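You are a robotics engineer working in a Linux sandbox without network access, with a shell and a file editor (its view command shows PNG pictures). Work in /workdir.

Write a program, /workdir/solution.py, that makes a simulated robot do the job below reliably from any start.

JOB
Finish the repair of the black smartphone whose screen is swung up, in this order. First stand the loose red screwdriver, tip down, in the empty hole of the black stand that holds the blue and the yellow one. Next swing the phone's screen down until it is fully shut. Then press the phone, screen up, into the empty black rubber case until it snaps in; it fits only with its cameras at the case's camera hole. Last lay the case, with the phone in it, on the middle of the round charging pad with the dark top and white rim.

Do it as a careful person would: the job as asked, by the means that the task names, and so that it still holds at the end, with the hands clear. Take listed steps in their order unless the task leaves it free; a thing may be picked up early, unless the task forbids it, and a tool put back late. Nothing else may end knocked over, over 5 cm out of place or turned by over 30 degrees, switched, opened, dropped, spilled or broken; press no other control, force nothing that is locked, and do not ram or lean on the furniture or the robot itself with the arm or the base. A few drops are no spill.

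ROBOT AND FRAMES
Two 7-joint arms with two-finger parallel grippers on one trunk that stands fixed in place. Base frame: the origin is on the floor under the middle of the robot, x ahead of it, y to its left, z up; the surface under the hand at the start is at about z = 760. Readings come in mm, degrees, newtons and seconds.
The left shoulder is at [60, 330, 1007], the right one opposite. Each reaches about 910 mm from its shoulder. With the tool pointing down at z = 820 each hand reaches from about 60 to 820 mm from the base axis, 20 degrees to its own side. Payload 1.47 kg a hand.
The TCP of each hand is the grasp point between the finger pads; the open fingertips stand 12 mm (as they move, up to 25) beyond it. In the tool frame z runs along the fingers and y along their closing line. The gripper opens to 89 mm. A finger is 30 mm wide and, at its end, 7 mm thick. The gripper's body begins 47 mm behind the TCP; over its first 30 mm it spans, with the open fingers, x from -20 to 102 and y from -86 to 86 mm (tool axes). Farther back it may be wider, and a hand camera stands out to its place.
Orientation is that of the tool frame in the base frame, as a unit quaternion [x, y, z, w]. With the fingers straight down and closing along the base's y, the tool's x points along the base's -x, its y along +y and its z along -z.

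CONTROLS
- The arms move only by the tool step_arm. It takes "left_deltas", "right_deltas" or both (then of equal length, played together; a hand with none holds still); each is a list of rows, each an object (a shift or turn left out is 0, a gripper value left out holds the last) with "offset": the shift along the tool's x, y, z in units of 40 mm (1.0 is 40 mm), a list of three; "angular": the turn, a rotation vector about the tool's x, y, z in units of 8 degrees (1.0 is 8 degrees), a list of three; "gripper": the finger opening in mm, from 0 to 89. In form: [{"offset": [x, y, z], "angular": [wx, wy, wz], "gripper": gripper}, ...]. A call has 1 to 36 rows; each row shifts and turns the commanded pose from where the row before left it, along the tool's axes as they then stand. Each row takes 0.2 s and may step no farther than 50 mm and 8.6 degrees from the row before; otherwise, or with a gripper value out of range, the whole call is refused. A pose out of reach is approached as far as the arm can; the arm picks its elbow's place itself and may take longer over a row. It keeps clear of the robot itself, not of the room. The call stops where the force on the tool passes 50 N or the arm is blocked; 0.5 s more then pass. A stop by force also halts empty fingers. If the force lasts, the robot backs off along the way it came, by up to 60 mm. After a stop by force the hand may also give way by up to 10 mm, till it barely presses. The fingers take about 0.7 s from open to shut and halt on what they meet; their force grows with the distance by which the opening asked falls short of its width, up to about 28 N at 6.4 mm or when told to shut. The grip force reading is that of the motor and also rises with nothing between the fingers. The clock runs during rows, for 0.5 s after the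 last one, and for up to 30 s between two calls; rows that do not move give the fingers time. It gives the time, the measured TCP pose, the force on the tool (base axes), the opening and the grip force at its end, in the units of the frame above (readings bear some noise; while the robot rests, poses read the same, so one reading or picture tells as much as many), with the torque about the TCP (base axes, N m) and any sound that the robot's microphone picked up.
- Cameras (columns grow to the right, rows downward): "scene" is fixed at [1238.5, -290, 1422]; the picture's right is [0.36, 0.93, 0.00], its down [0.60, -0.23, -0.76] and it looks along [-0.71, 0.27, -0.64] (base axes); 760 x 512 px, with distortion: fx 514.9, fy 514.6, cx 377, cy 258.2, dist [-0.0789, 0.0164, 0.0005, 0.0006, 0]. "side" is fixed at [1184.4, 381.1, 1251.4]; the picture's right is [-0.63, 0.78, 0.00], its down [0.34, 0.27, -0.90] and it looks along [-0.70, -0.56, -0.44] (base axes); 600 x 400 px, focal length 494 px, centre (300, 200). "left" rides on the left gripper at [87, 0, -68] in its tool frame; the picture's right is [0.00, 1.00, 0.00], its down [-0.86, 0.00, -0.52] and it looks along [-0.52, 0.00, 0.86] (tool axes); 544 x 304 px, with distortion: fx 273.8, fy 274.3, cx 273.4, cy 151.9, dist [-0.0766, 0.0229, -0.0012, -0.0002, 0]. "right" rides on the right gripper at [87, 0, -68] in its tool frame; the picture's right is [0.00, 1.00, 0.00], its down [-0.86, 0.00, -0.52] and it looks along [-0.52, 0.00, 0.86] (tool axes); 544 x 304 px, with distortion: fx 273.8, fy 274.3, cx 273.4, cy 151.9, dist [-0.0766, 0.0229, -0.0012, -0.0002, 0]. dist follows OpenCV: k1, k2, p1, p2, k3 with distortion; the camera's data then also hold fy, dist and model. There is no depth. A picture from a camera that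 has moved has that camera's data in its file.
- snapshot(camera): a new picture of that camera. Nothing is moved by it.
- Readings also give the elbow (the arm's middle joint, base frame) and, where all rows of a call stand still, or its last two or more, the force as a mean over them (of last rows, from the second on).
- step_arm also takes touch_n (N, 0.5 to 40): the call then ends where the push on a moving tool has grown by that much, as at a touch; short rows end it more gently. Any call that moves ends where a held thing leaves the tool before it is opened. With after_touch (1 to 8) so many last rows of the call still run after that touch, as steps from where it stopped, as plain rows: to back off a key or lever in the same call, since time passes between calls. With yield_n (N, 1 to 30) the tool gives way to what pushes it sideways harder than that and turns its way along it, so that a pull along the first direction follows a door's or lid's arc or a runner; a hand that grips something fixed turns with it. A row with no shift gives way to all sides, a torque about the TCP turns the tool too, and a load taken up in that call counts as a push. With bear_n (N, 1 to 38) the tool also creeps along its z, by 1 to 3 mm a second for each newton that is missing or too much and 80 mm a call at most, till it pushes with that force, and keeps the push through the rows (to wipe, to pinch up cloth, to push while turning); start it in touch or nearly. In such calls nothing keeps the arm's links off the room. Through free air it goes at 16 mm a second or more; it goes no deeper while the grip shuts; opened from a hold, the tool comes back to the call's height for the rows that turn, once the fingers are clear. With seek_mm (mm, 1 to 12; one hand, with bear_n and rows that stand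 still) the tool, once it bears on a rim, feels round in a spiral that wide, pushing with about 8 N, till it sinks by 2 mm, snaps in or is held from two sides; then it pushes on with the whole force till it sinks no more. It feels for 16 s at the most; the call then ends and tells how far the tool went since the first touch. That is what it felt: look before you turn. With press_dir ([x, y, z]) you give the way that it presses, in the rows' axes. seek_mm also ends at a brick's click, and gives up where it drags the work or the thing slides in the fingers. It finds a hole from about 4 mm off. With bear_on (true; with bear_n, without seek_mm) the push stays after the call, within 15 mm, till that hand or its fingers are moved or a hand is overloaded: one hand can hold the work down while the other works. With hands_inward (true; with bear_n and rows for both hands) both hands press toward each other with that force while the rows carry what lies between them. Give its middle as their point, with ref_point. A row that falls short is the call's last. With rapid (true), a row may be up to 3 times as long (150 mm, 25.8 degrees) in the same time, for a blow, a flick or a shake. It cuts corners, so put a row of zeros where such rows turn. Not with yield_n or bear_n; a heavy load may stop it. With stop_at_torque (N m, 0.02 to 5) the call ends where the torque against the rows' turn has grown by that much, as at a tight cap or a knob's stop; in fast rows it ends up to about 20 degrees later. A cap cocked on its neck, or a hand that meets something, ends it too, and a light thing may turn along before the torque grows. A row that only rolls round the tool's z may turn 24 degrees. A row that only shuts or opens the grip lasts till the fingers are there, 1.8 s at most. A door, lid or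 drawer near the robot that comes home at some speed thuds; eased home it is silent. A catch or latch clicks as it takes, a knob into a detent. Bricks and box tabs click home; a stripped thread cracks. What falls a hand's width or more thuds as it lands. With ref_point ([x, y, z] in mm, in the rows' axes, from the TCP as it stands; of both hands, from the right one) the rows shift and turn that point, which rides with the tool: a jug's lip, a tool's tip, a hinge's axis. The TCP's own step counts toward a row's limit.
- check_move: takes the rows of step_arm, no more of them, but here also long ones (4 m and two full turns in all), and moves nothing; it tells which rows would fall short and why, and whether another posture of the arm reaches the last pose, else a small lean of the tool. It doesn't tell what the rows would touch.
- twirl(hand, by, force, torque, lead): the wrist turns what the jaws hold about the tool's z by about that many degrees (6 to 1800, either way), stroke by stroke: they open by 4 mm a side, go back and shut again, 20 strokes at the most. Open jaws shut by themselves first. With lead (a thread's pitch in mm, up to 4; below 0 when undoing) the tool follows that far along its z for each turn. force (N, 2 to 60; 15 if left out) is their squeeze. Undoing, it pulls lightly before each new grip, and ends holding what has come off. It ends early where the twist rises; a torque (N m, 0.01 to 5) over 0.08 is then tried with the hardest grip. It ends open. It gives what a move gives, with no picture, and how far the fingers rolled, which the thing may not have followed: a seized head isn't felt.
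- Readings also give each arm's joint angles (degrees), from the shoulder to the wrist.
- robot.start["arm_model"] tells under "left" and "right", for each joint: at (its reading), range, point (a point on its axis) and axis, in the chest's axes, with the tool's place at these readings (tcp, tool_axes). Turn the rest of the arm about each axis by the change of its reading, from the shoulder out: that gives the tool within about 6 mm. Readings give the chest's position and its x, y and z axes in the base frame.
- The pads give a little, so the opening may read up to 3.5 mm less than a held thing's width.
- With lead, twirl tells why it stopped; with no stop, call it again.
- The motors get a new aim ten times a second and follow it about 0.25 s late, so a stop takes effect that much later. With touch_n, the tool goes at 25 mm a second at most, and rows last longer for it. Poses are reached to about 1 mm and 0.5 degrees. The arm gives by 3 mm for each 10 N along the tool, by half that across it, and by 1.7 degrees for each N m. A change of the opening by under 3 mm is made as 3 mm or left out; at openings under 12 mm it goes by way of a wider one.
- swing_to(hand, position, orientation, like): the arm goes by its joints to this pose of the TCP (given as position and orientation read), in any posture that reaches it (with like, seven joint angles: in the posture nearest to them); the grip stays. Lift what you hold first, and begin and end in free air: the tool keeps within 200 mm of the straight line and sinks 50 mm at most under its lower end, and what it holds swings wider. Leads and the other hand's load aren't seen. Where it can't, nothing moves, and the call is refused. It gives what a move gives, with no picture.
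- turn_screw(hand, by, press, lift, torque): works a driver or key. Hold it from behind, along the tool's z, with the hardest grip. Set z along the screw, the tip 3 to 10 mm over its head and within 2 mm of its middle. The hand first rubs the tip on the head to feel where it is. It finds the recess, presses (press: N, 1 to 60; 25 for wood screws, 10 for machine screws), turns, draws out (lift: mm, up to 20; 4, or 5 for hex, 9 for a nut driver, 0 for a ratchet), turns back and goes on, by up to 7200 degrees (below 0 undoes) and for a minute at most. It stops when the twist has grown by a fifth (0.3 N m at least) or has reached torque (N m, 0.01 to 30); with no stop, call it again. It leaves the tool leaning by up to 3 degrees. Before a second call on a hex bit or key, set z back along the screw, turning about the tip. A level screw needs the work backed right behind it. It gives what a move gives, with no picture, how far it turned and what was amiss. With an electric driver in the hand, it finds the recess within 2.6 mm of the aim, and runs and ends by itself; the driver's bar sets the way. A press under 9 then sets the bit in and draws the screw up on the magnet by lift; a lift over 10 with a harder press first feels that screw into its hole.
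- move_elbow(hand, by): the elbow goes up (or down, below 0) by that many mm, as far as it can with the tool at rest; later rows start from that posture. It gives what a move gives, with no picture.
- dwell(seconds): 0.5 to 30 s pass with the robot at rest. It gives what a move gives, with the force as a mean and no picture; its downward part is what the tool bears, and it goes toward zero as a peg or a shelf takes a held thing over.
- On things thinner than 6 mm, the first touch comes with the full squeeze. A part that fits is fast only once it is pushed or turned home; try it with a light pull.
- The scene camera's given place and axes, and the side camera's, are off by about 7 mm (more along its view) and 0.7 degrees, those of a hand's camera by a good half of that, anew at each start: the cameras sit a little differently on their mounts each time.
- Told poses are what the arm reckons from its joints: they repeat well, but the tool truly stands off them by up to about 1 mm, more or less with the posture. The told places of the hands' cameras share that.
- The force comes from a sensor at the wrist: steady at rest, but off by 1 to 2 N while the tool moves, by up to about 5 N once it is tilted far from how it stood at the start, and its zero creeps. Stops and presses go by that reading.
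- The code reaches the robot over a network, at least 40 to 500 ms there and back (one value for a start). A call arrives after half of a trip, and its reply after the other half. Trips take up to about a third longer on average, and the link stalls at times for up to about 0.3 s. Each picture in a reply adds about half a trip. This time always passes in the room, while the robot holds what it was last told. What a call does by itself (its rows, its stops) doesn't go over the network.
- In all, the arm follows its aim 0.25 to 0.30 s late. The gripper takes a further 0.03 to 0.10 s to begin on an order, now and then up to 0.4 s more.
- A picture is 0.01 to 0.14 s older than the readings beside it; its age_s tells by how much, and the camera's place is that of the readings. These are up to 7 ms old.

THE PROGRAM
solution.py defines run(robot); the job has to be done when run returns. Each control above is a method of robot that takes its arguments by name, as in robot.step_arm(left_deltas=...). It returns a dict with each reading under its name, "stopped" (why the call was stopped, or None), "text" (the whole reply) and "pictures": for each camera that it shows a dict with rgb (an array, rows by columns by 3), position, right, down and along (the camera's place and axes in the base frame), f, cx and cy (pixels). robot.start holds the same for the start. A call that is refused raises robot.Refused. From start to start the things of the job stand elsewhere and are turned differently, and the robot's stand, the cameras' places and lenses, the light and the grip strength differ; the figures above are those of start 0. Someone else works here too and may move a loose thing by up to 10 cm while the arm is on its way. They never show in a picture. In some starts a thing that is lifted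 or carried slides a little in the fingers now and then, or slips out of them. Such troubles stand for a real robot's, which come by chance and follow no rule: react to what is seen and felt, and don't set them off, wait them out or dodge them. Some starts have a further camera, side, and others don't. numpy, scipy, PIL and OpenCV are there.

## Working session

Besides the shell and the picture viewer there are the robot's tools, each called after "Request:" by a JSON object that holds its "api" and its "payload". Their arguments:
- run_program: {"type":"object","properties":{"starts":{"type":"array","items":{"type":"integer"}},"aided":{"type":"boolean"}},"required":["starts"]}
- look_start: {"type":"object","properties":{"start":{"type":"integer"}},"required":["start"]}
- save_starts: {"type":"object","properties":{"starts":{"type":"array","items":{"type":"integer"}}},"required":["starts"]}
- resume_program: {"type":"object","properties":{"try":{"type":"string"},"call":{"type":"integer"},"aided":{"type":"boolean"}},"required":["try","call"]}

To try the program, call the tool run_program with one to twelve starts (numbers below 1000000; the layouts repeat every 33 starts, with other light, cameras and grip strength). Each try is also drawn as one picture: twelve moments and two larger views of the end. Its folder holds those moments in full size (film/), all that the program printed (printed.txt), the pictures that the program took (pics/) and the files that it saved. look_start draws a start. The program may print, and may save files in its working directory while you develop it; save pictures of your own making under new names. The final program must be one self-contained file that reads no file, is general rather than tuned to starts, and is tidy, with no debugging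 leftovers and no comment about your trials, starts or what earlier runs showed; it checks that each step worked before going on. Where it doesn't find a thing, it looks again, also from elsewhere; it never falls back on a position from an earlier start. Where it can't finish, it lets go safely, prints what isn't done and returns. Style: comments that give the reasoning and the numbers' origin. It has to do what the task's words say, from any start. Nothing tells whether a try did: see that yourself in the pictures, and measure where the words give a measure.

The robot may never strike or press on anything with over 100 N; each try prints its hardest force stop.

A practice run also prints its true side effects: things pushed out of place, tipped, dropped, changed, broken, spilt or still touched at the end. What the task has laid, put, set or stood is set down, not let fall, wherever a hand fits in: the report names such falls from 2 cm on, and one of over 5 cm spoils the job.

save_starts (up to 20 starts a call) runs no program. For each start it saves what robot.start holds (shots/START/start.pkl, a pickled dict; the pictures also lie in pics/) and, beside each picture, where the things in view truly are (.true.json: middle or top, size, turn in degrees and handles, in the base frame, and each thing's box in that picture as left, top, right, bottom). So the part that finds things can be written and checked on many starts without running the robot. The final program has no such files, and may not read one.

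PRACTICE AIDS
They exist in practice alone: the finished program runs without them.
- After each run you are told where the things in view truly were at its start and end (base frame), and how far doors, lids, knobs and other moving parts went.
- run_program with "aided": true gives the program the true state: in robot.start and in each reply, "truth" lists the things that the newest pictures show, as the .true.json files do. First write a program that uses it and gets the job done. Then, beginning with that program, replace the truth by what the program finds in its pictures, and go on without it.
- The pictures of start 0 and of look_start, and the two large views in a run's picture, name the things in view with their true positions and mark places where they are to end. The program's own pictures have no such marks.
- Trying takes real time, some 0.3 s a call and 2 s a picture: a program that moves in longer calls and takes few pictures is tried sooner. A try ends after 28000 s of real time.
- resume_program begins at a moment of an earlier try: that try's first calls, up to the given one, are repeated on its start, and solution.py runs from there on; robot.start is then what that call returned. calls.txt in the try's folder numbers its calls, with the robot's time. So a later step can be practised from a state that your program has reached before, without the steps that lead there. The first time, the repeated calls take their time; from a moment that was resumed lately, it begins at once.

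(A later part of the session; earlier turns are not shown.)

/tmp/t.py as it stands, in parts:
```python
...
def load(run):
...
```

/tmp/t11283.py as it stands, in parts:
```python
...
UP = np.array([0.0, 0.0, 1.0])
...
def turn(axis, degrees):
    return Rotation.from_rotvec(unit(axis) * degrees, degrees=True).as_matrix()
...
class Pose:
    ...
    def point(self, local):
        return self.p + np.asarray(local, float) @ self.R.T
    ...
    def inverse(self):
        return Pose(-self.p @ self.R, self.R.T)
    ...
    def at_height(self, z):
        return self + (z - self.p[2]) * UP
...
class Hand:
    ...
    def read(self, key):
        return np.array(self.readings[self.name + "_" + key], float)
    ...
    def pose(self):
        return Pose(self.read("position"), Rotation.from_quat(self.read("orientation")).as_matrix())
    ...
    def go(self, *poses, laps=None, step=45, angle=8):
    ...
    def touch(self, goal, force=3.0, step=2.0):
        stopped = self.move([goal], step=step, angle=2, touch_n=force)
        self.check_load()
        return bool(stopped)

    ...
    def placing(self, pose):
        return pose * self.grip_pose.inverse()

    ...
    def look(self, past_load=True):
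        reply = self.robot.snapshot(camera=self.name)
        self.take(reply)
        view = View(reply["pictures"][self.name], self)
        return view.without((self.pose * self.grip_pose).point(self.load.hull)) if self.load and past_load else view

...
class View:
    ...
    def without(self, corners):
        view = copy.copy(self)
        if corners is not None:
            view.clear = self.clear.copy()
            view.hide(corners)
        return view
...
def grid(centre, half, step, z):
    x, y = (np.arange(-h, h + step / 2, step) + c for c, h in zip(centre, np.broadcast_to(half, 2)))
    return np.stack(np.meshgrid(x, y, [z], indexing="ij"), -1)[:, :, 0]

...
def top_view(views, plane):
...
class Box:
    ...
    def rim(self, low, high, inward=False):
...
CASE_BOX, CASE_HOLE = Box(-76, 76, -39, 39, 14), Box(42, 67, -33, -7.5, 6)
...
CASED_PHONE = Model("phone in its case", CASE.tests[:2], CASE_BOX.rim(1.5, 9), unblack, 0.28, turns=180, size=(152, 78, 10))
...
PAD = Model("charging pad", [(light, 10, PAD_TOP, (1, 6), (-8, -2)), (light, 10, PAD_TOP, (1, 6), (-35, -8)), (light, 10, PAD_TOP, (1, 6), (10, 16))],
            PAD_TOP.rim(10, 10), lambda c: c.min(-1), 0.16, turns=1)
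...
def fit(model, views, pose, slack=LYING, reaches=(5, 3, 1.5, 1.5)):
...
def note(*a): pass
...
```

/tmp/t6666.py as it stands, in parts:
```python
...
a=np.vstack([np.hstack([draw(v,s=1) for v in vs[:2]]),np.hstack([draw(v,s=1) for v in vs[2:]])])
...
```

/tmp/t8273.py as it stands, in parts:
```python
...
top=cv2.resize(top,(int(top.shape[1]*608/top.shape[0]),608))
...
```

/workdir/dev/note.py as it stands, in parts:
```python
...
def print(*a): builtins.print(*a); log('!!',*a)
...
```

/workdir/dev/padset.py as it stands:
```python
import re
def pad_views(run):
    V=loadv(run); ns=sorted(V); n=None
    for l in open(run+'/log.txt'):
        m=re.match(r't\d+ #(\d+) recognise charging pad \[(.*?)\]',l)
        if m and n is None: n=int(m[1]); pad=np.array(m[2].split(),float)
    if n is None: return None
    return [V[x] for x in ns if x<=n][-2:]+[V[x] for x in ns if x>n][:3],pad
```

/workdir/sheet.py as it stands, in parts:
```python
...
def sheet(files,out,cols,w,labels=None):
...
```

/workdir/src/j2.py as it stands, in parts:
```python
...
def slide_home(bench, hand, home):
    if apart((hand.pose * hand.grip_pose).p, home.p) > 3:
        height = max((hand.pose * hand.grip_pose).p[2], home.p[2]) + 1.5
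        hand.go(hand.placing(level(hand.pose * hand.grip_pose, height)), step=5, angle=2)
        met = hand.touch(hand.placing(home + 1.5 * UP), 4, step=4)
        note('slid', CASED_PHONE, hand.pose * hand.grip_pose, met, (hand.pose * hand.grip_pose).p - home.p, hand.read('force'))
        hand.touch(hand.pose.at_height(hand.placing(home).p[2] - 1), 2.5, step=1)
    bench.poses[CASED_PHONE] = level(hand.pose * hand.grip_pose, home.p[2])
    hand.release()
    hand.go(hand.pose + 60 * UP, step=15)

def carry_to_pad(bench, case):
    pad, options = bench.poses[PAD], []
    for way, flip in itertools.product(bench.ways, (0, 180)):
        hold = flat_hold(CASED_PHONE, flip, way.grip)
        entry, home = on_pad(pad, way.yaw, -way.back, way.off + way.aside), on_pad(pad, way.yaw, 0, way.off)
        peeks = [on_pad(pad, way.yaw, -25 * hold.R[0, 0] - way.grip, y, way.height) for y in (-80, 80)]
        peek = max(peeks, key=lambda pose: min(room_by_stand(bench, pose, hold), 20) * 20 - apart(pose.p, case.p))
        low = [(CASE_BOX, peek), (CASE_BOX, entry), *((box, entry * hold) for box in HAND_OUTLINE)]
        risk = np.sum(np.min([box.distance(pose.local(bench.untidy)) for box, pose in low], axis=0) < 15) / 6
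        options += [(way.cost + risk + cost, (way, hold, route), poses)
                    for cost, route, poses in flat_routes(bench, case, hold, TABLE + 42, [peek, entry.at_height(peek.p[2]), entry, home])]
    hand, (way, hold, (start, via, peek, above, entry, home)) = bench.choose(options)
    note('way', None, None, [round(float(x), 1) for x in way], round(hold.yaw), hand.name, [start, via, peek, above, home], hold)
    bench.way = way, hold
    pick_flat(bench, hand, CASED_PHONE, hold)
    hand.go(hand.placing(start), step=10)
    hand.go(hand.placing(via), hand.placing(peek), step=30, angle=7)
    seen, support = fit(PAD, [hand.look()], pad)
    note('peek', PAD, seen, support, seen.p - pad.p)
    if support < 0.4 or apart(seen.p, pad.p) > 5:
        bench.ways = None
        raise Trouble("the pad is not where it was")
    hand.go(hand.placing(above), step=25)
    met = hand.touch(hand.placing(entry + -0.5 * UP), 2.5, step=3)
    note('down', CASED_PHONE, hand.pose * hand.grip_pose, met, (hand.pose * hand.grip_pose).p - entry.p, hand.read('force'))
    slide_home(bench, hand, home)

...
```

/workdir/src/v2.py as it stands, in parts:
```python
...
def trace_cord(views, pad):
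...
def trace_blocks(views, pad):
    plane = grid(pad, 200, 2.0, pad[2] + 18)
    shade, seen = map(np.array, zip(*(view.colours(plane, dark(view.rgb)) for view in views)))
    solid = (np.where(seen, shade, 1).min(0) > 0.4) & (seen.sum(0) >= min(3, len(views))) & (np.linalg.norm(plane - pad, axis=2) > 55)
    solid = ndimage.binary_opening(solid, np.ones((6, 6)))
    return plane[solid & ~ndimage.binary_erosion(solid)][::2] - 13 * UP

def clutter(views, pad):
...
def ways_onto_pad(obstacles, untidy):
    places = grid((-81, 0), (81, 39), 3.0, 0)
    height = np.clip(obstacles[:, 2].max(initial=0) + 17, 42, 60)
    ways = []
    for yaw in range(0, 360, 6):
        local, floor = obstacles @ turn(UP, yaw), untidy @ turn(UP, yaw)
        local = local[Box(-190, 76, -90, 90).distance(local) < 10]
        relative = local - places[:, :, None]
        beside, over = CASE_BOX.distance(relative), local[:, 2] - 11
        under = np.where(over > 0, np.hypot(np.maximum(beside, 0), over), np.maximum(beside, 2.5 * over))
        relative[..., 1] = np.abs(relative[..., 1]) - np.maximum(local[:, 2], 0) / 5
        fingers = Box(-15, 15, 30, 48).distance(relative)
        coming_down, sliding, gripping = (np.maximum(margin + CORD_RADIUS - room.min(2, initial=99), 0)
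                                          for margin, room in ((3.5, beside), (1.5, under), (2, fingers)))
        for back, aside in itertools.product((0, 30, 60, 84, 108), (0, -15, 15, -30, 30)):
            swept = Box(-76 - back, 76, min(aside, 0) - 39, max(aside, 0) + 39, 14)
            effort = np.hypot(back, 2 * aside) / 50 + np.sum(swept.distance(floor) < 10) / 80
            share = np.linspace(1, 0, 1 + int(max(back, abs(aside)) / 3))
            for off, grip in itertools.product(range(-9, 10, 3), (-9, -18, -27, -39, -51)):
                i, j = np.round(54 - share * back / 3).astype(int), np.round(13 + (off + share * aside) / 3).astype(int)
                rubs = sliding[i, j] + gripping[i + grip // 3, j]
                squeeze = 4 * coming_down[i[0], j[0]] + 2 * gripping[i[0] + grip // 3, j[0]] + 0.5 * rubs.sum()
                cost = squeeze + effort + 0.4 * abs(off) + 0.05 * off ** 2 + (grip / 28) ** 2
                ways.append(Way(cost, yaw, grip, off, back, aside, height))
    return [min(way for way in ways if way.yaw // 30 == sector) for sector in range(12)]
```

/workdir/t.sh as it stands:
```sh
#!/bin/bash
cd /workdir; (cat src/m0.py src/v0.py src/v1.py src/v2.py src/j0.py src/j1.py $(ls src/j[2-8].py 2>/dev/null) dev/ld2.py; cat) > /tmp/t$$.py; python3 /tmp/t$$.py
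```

```bash
cd /workdir && python3 - <<'EOF'
s=open('src/j2.py').read()
s=s.replace("met = hand.touch(hand.placing(home + 1.5 * UP), 4, step=4)","met = hand.touch(hand.placing(home.at_height(height)), 4, step=4)")
s=s.replace('''    seen, support = fit(PAD, [hand.look()], pad)
''','''    held, view = hand.pose * hand.grip_pose, hand.look(past_load=False)
    seen, support = fit(PAD, [view.without(held.point(CASED_PHONE.hull))], pad)
''')
s=s.replace('''    hand.go(hand.placing(above), step=25)
''','''    held, support = fit(CASED_PHONE, [view], held, np.array([20, 1, 3, 0.02, 6, 1, 0.3]), (10, 6, 3, 1.5, 1.5))
    note('droop', CASED_PHONE, held, held.tilt, support)
    if support > 0.8 and held.tilt > 2.3:
        hand.grip_pose = hand.pose.inverse() * held
    hand.go(hand.placing(above), step=25)
''')
open('src/j2.py','w').write(s)
s=open('src/v2.py').read()
s=s.replace("rubs = sliding[i, j] + gripping[i + grip // 3, j]","rubs = sliding[i, j] + 2 * gripping[i + grip // 3, j]")
s=s.replace("(1.5, under), (2, fingers)","(1.5, under), (2.5, fingers)")
open('src/v2.py','w').write(s)
EOF
(cat dev/padset.py; cat <<'EOF'
P=pickle.load(open('dev/pads.pkl','rb'))
for run in sorted(glob.glob('runs/039_*')+glob.glob('runs/04*')):
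    r=pad_views(run)
    if not r or run=='runs/040_start50' or run=='runs/040_start61': continue
    vs,pad=r; top=fit(PAD,vs,Pose(pad,np.eye(3)))[0].p+10*UP
    im=np.clip(top_view(vs,grid(top,150,1.0,top[2]))[0][...,::-1],0,255).astype(np.uint8)
    P[int(run.split('start')[1])]=dict(run=run,top=top,cord=trace_cord(vs,top)-top,blocks=trace_blocks(vs,top)-top,untidy=clutter(vs,top)-top,im=im)
pickle.dump(P,open('dev/pads.pkl','wb'))
ims=[];lab=[]
for k in (13,46,20,53,24,57,54,61,62,63,48,58):
    d=P[k]; W=sorted(ways_onto_pad(np.r_[d['cord'],d['blocks']],d['untidy']))
    print(k,' | '.join('%.1f y%d g%d o%d b%d a%d'%w[:6] for w in W[:3]))
    w=W[0]; im=cv2.resize(d['im'][60:241,60:241],None,fx=2.5,fy=2.5)
    px=lambda p:(int((p[1]+90.5)*2.5),int((p[0]+90.5)*2.5))
    for p in d['cord']: cv2.circle(im,px(p),1,(0,0,255) if p[2]<12.5 else (0,255,0),-1)
    T=Pose(turn(UP,w.yaw)@[0,w.off,0],turn(UP,w.yaw)); c=(0,255,255)
    for p in T.point(np.c_[CASE_BOX.rim(0,0)[:,:3]]): cv2.circle(im,px(p),1,c,-1)
    for s in (-1,1): cv2.polylines(im,[np.array([px(T.point([w.grip+a,s*b,0])) for a,b in ((-15,39),(15,39),(15,49.5),(-15,49.5))])],True,c,1)
    ims.append(im); lab.append(k)
sheet(ims,'v/a.png',4,450,lab)
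EOF
) | ./t.sh
```

```text
13 27.2 y258 g-51 o-6 b30 a-30 | 38.2 y270 g-39 o-6 b30 a-30 | 62.2 y234 g-51 o-6 b30 a-30
46 24.5 y258 g-51 o-6 b30 a-30 | 29.9 y270 g-39 o-6 b30 a-30 | 68.1 y234 g-51 o-9 b30 a-30
20 20.9 y246 g-51 o-9 b0 a-30 | 36.0 y234 g-51 o-6 b30 a-30 | 38.1 y42 g-51 o9 b0 a15
53 19.4 y252 g-39 o-9 b0 a-30 | 37.9 y270 g-27 o-3 b30 a-30 | 39.6 y234 g-18 o-9 b0 a-15
24 15.9 y252 g-27 o-9 b0 a-30 | 27.4 y270 g-27 o-3 b30 a-30 | 31.1 y234 g-27 o-9 b0 a-15
57 16.6 y246 g-51 o-6 b0 a-30 | 26.4 y234 g-27 o-9 b0 a-15 | 29.6 y42 g-51 o9 b0 a15
54 20.5 y252 g-51 o-9 b0 a-30 | 35.2 y270 g-27 o-6 b30 a-30 | 45.7 y234 g-51 o-6 b30 a-30
61 0.8 y72 g-9 o0 b0 a0 | 0.8 y252 g-9 o0 b0 a0 | 1.0 y54 g-9 o0 b0 a0
62 24.7 y252 g-51 o-9 b0 a-30 | 52.2 y282 g-18 o-9 b30 a-30 | 57.6 y234 g-18 o-9 b0 a-15
63 22.5 y252 g-51 o-9 b0 a-30 | 36.4 y276 g-18 o-9 b30 a-30 | 51.1 y234 g-18 o-9 b0 a-15
48 15.0 y294 g-39 o9 b0 a30 | 16.6 y300 g-51 o9 b0 a30 | 35.2 y264 g-18 o9 b60 a30
58 10.6 y240 g-39 o3 b30 a30 | 10.9 y234 g-27 o6 b30 a30 | 24.7 y204 g-9 o9 b60 a30
```

View /workdir/v/a.png

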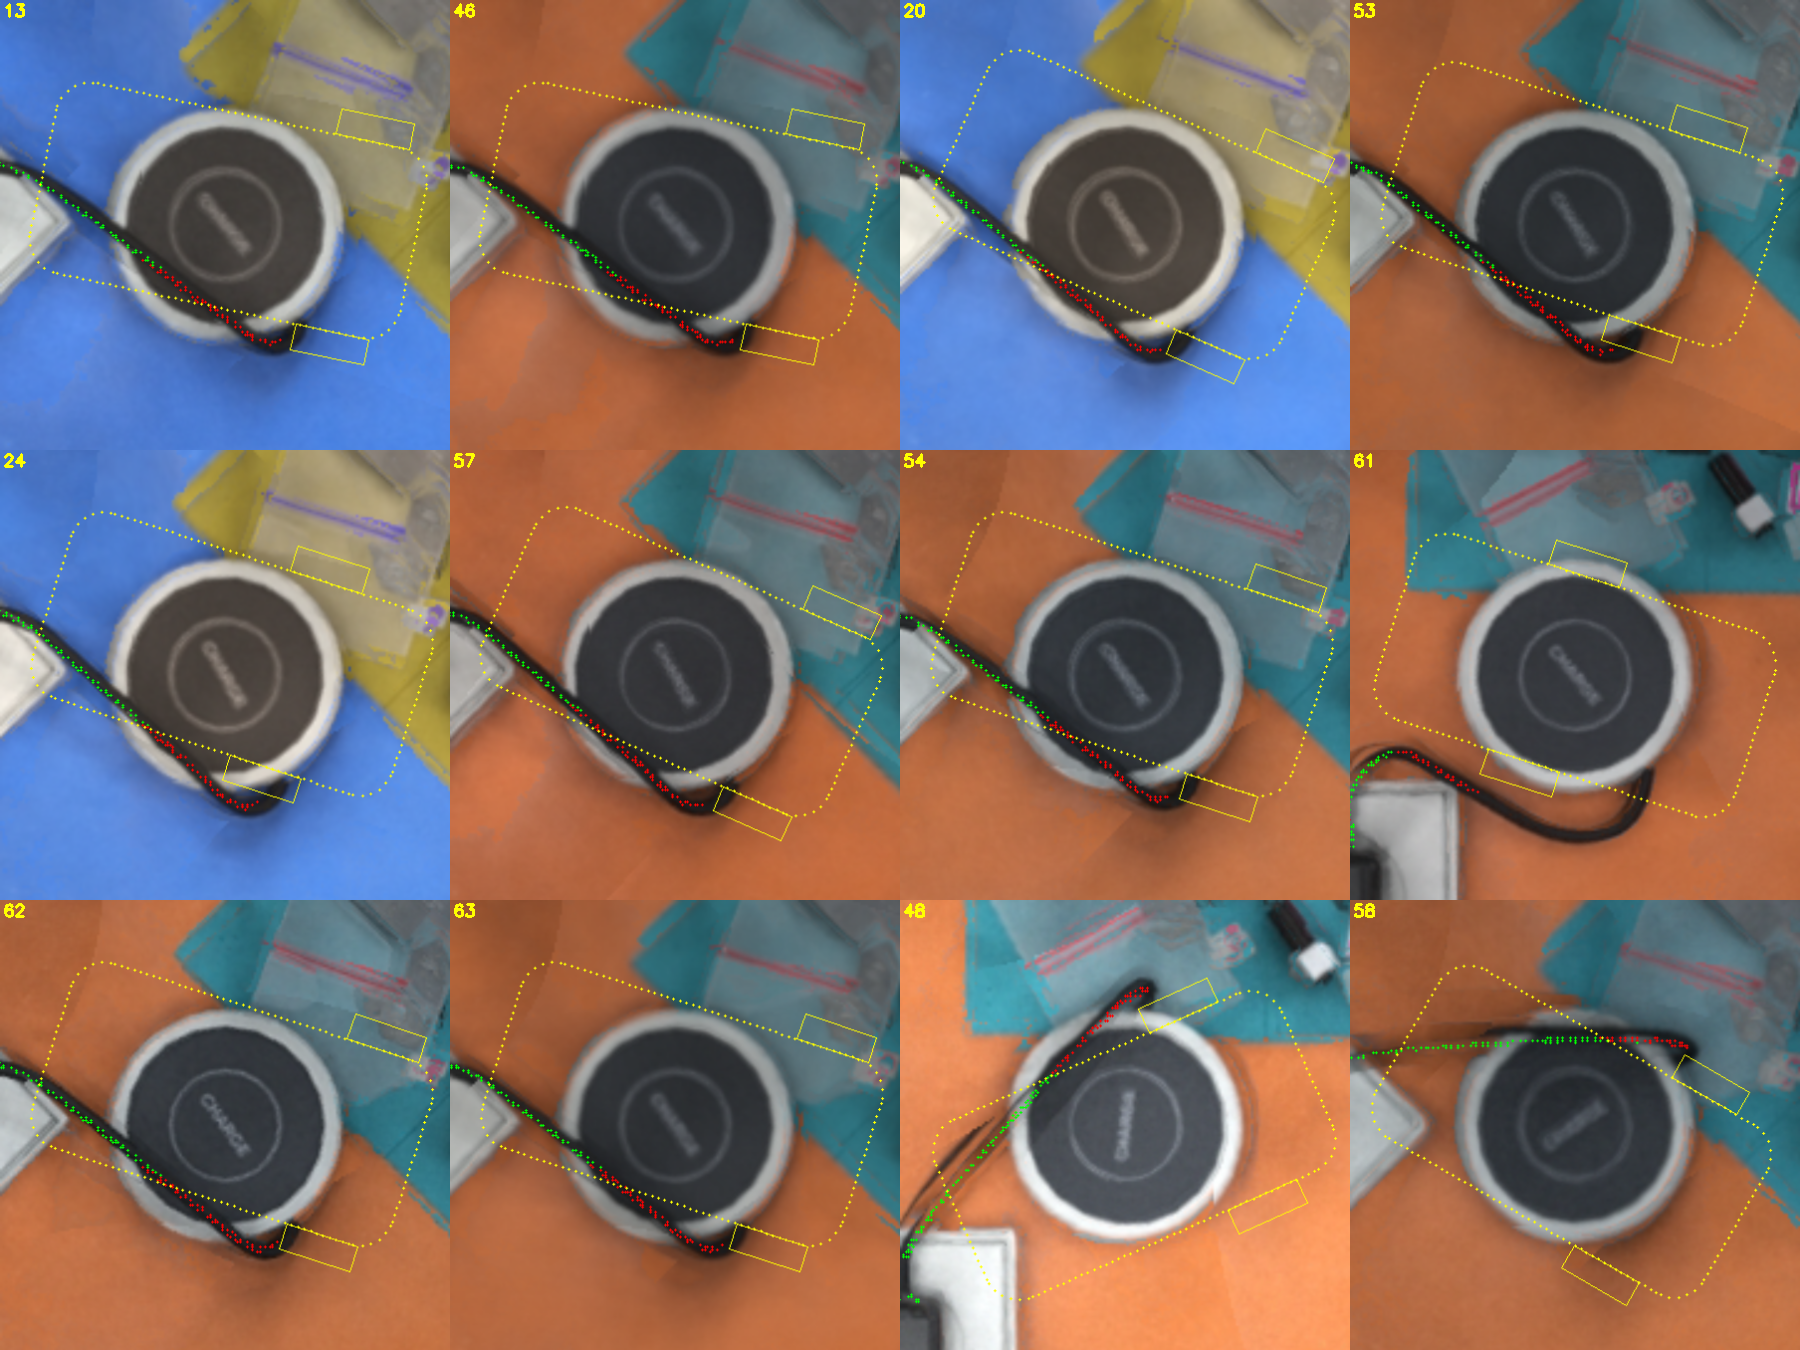

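```bash
cd /workdir && ls && cat mk.sh && wc -l src/*.py && cat src/m0.py
```

```text
__pycache__
dev
lg.sh
lg2.sh
mk.sh
old
pics
runs
sheet.py
shots
solution.py
src
start0
t.sh
up.py
v
#!/bin/bash
cd /workdir; cat src/m0.py src/v0.py src/v1.py src/v2.py src/j0.py src/j1.py $(ls src/j[2-8].py 2>/dev/null) src/j9.py dev/note.py "$@" > solution.py; python3 -m py_compile solution.py && echo built
  139 src/j0.py
  173 src/j1.py
  266 src/j2.py
   33 src/j9.py
  273 src/m0.py
  113 src/v0.py
  151 src/v1.py
   69 src/v2.py
 1217 total
import collections
import copy
import itertools

import cv2
import numpy as np
from scipy import ndimage
from scipy.optimize import least_squares
from scipy.sparse.csgraph import connected_components
from scipy.spatial.distance import cdist
from scipy.spatial.transform import Rotation

UP = np.array([0.0, 0.0, 1.0])
TABLE = 760.0
CRUISE = TABLE + 195
HIGH = TABLE + 300
SIDE = {"left": 1, "right": -1}


class Trouble(Exception):
    """A step can't go on as planned."""


def unit(v):
    return np.asarray(v, float) / np.linalg.norm(v)
def turn(axis, degrees):
    return Rotation.from_rotvec(unit(axis) * degrees, degrees=True).as_matrix()
def spin(vector):
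    return Rotation.from_rotvec(vector, degrees=True).as_matrix()
def heading(degrees):
    return np.array([np.cos(np.radians(degrees)), np.sin(np.radians(degrees)), 0.0])
def bearing(v):
    return float(np.degrees(np.arctan2(v[1], v[0])))
def wrap(degrees):
    return (degrees + 180) % 360 - 180
def apart(a, b):
    return float(np.linalg.norm(np.subtract(a[:2], b[:2])))
def tool(yaw, pitch=0.0):
    """camera side toward heading(yaw)"""
    return turn(UP, yaw) @ np.diag([1.0, -1.0, -1.0]) @ turn([0, 1, 0], pitch)
def fingertip(opening):
    return float(np.interp(opening, [0, 12, 30, 50, 72, 80, 89], [23.8, 24.8, 24.5, 22.4, 17.6, 15.2, 11.6]))


class Pose:
    def __init__(self, p, R):
        self.p, self.R = np.array(p, float), R
    @property
    def yaw(self):
        return bearing(self.R[:, 0])
    @property
    def tilt(self):
        return np.degrees(np.arccos(min(abs(self.R[2, 2]), 1)))
    def point(self, local):
        return self.p + np.asarray(local, float) @ self.R.T
    def local(self, points):
        return (np.asarray(points, float) - self.p) @ self.R
    def __mul__(self, other):
        return Pose(self.point(other.p), self.R @ other.R)
    def inverse(self):
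        return Pose(-self.p @ self.R, self.R.T)
    def __add__(self, shift):
        return Pose(self.p + shift, self.R)
    def at_height(self, z):
        return self + (z - self.p[2]) * UP
    def at_least(self, z):
        return self.at_height(max(z, self.p[2]))


def swing_and_roll(a, b):
    axis = np.cross(a.R[:, 2], b.R[:, 2])
    swing = axis / (np.linalg.norm(axis) + 1e-12) * np.degrees(np.arctan2(np.linalg.norm(axis), a.R[:, 2] @ b.R[:, 2]))
    rest = (Rotation.from_rotvec(swing, degrees=True).as_matrix() @ a.R).T @ b.R
    return swing, bearing(rest[:, 0])

def path(start, poses, laps, step, angle):
    line = [start]
    for b, lap in zip(poses, laps):
        a = line[-1]
        swing, roll = swing_and_roll(a, b)
        roll += 360 * lap
        n = int(max(np.linalg.norm(b.p - a.p) / step, np.hypot(np.linalg.norm(swing), roll) / angle)) + 1
        line += [Pose(a.p + (b.p - a.p) * t, Rotation.from_rotvec(swing * t, degrees=True).as_matrix() @ a.R @ turn(UP, roll * t))
                 for t in np.arange(1, n + 1) / n]
    return line

def to_rows(line):
    return [{"offset": (a.local(b.p) / 40).tolist(),
             "angular": (Rotation.from_matrix(a.R.T @ b.R).as_rotvec(degrees=True) / 8).tolist()}
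            for a, b in zip(line, line[1:])]


class Hand:
    def __init__(self, robot, name, readings, sounds):
        self.robot, self.name, self.readings, self.sounds = robot, name, readings, sounds
        self.shoulder = np.array([60.0, 330.0 * SIDE[name], 1007.0])
        picture = robot.start["pictures"][name]
        self.camera = self.pose.inverse() * Pose(picture["position"], np.transpose([picture[axis] for axis in ("right", "down", "along")]))
        self.calibration = Calibration(self.camera)
        self.load = None
        self.grip_pose = None
        self.load_width = 0.0
        self.trail = []

    def read(self, key):
        return np.array(self.readings[self.name + "_" + key], float)
    @property
    def pose(self):
        return Pose(self.read("position"), Rotation.from_quat(self.read("orientation")).as_matrix())
    @property
    def opening(self):
        return float(self.read("grip_width"))

    def take(self, reply):
        self.readings.update(reply)
        if reply.get("heard"):
            self.sounds.append(str(reply["heard"]))
        return reply.get("stopped")
    def heard(self, *words):
        return any(word in sound for sound in self.sounds for word in words)

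    def send(self, rows, **options):
        for i in range(0, len(rows), 36):
            stopped = self.take(self.robot.step_arm(**{self.name + "_deltas": rows[i:i + 36]}, **options))
            if stopped:
                return stopped
        return None

    def move(self, poses, laps=None, step=45, angle=8, **options):
        line = path(self.pose, poses, laps or [0] * len(poses), step, angle)
        stopped = self.send(to_rows(line), **options)
        self.trail += [self.pose] if stopped or options else line[1:]
        return stopped

    def wrist_ways(self, poses, wrist):
        ways = [(abs(wrist), wrist, [])]
        for a, b in zip(poses, poses[1:]):
            change = swing_and_roll(a, b)[1] + wrap(bearing(b.p - self.shoulder) - bearing(a.p - self.shoulder))
            free = np.trace(a.R.T @ b.R) < 2.97 and min(a.p[2], b.p[2]) > TABLE + 150
            ways = [(max(worst, abs(w + change + 360 * k), 100) + 20 * abs(k), w + change + 360 * k, laps + [k])
                    for worst, w, laps in ways for k in ((0, -1, 1) if free else (0,))]
        return sorted(ways)

    def strain(self, poses):
        reaches = [apart(pose.p - 200 * pose.R[:, 2], self.shoulder) for pose in poses]
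        reach = max(reaches)
        wrist = self.wrist_ways(poses, wrap(bearing(poses[0].p - self.shoulder) - poses[0].yaw))[0][0]
        if reach > 780 or wrist > 215:
            return np.inf
        return reach / 200 + max(reach - 650, 0) / 10 + max(300 - min(reaches), 0) / 25 + max(wrist - 150, 0) / 5

    def plan(self, poses):
        for worst, _, laps in self.wrist_ways([self.pose, *poses], -SIDE[self.name] * self.read("joint angles")[6])[:3]:
            rows = to_rows(path(self.pose, poses, laps, 400, 60))
            if worst < 215 and not any("short" in key for key in self.robot.check_move(**{self.name + "_deltas": rows})):
                return laps
        return None

    @property
    def holds(self):
        return self.load is not None and abs(self.opening - self.load_width) < 4

    def check_load(self):
        if self.load and not self.holds:
            raise Trouble(f"the {self.load.name} slipped out of the fingers")

    def rise(self, height):
        for _ in range(2):
            if self.pose.p[2] < height - 5:
                self.move([self.pose.at_height(height)])

    def go(self, *poses, laps=None, step=45, angle=8):
        stopped = self.move(poses, laps, step, angle)
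        self.check_load()
        if stopped and "held thing" not in stopped:
            raise Trouble(f"the {self.name} arm was {stopped}")
        if np.linalg.norm(self.pose.p - poses[-1].p) > 3:
            self.move(poses[-1:])
        if np.linalg.norm(self.pose.p - poses[-1].p) > 5:
            raise Trouble(f"the {self.name} arm fell short")

    def swing(self, goal):
        upright = abs(self.read("joint angles")[4]) < 75 and self.pose.R[2, 2] < -0.8
        height = CRUISE if upright else HIGH
        self.rise(height)
        goal, outward = goal.at_least(height), bearing(goal.p - self.shoulder)
        like = [-SIDE[self.name] * outward, 10, 0, 110, 0, 60, -SIDE[self.name] * wrap(outward - goal.yaw)]
        try:
            stopped = self.take(self.robot.swing_to(hand=self.name, position=goal.p.tolist(), like=like,
                                                    orientation=Rotation.from_matrix(goal.R).as_quat().tolist()))
        except self.robot.Refused:
            return False
        return not stopped

    def travel(self, goal, *then):
        if not self.swing(goal):
            return False
        if then or np.linalg.norm(self.pose.p - goal.p) > 5:
            if not self.plan([goal, *then]):
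                return False
            self.go(goal)
        return True

    def park(self):
        spot = Pose([350, 450 * SIDE[self.name], HIGH + 30], tool(0))
        if np.linalg.norm(self.pose.p - spot.p) > 20:
            self.swing(spot)

    def settle(self, goal):
        for _ in range(4):
            now = self.pose
            twist = Rotation.from_matrix(now.R.T @ goal.R).as_rotvec(degrees=True)
            if apart(goal.p, now.p) < 0.25 and np.linalg.norm(twist) < 0.2:
                break
            self.send([{"offset": (0.6 * now.local(goal.p) / 40).tolist(), "angular": (0.6 * twist / 8).tolist()}])

    def touch(self, goal, force=3.0, step=2.0):
        stopped = self.move([goal], step=step, angle=2, touch_n=force)
        self.check_load()
        return bool(stopped)

    def press_until(self, *sounds):
        for force in (12, 24, 32, 38):
            if not self.heard(*sounds):
                self.send([{}] * 6, bear_n=force)
        note('pressed', None, None, self.pose.p[2] - fingertip(self.opening) - TABLE, self.sounds, self.read('force'))
        self.rise(self.pose.p[2] + 30)
        return self.heard(*sounds)

    def set_opening(self, opening):
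        self.load = None
        self.send([{"gripper": opening}])

    def grasp(self, model, pose):
        before = self.opening
        self.set_opening(0)
        if not model.width - 4 < self.opening < model.width + 2:
            trouble = Trouble(f"the fingers shut to {self.opening:.0f} mm, not on the {model.name}")
            self.set_opening(min(before, 89))
            raise trouble
        self.load, self.load_width, self.grip_pose = model, self.opening, self.pose.inverse() * pose
        self.trail = [self.pose]

    def placing(self, pose):
        return pose * self.grip_pose.inverse()

    def release(self):
        self.set_opening(min(self.opening + (14 if self.opening < 30 else 7), 89))

    def put_back(self):
        origin = self.trail[0]
        self.go(*[pose.at_least(origin.p[2] + 12) for pose in reversed(self.trail)])
        self.touch(origin + -2 * UP)

    def look(self, past_load=True):
        reply = self.robot.snapshot(camera=self.name)
        self.take(reply)
        view = View(reply["pictures"][self.name], self)
        return view.without((self.pose * self.grip_pose).point(self.load.hull)) if self.load and past_load else view

    def calibrate(self, views):
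        if len(self.calibration.flats) < 18:
            self.camera = self.calibration.refine([view for view in views if view.hand is self])

    def look_at(self, point, yaw, pitch):
        R = tool(yaw, pitch)
        along, camera = R @ self.camera.R[:, 2], R @ self.camera.p
        pose = Pose(point - camera + along * (CRUISE + camera[2] - point[2]) / along[2], R)
        if not self.travel(pose):
            return None
        if self.opening < 80:
            self.set_opening(89)
        return self.look()
```

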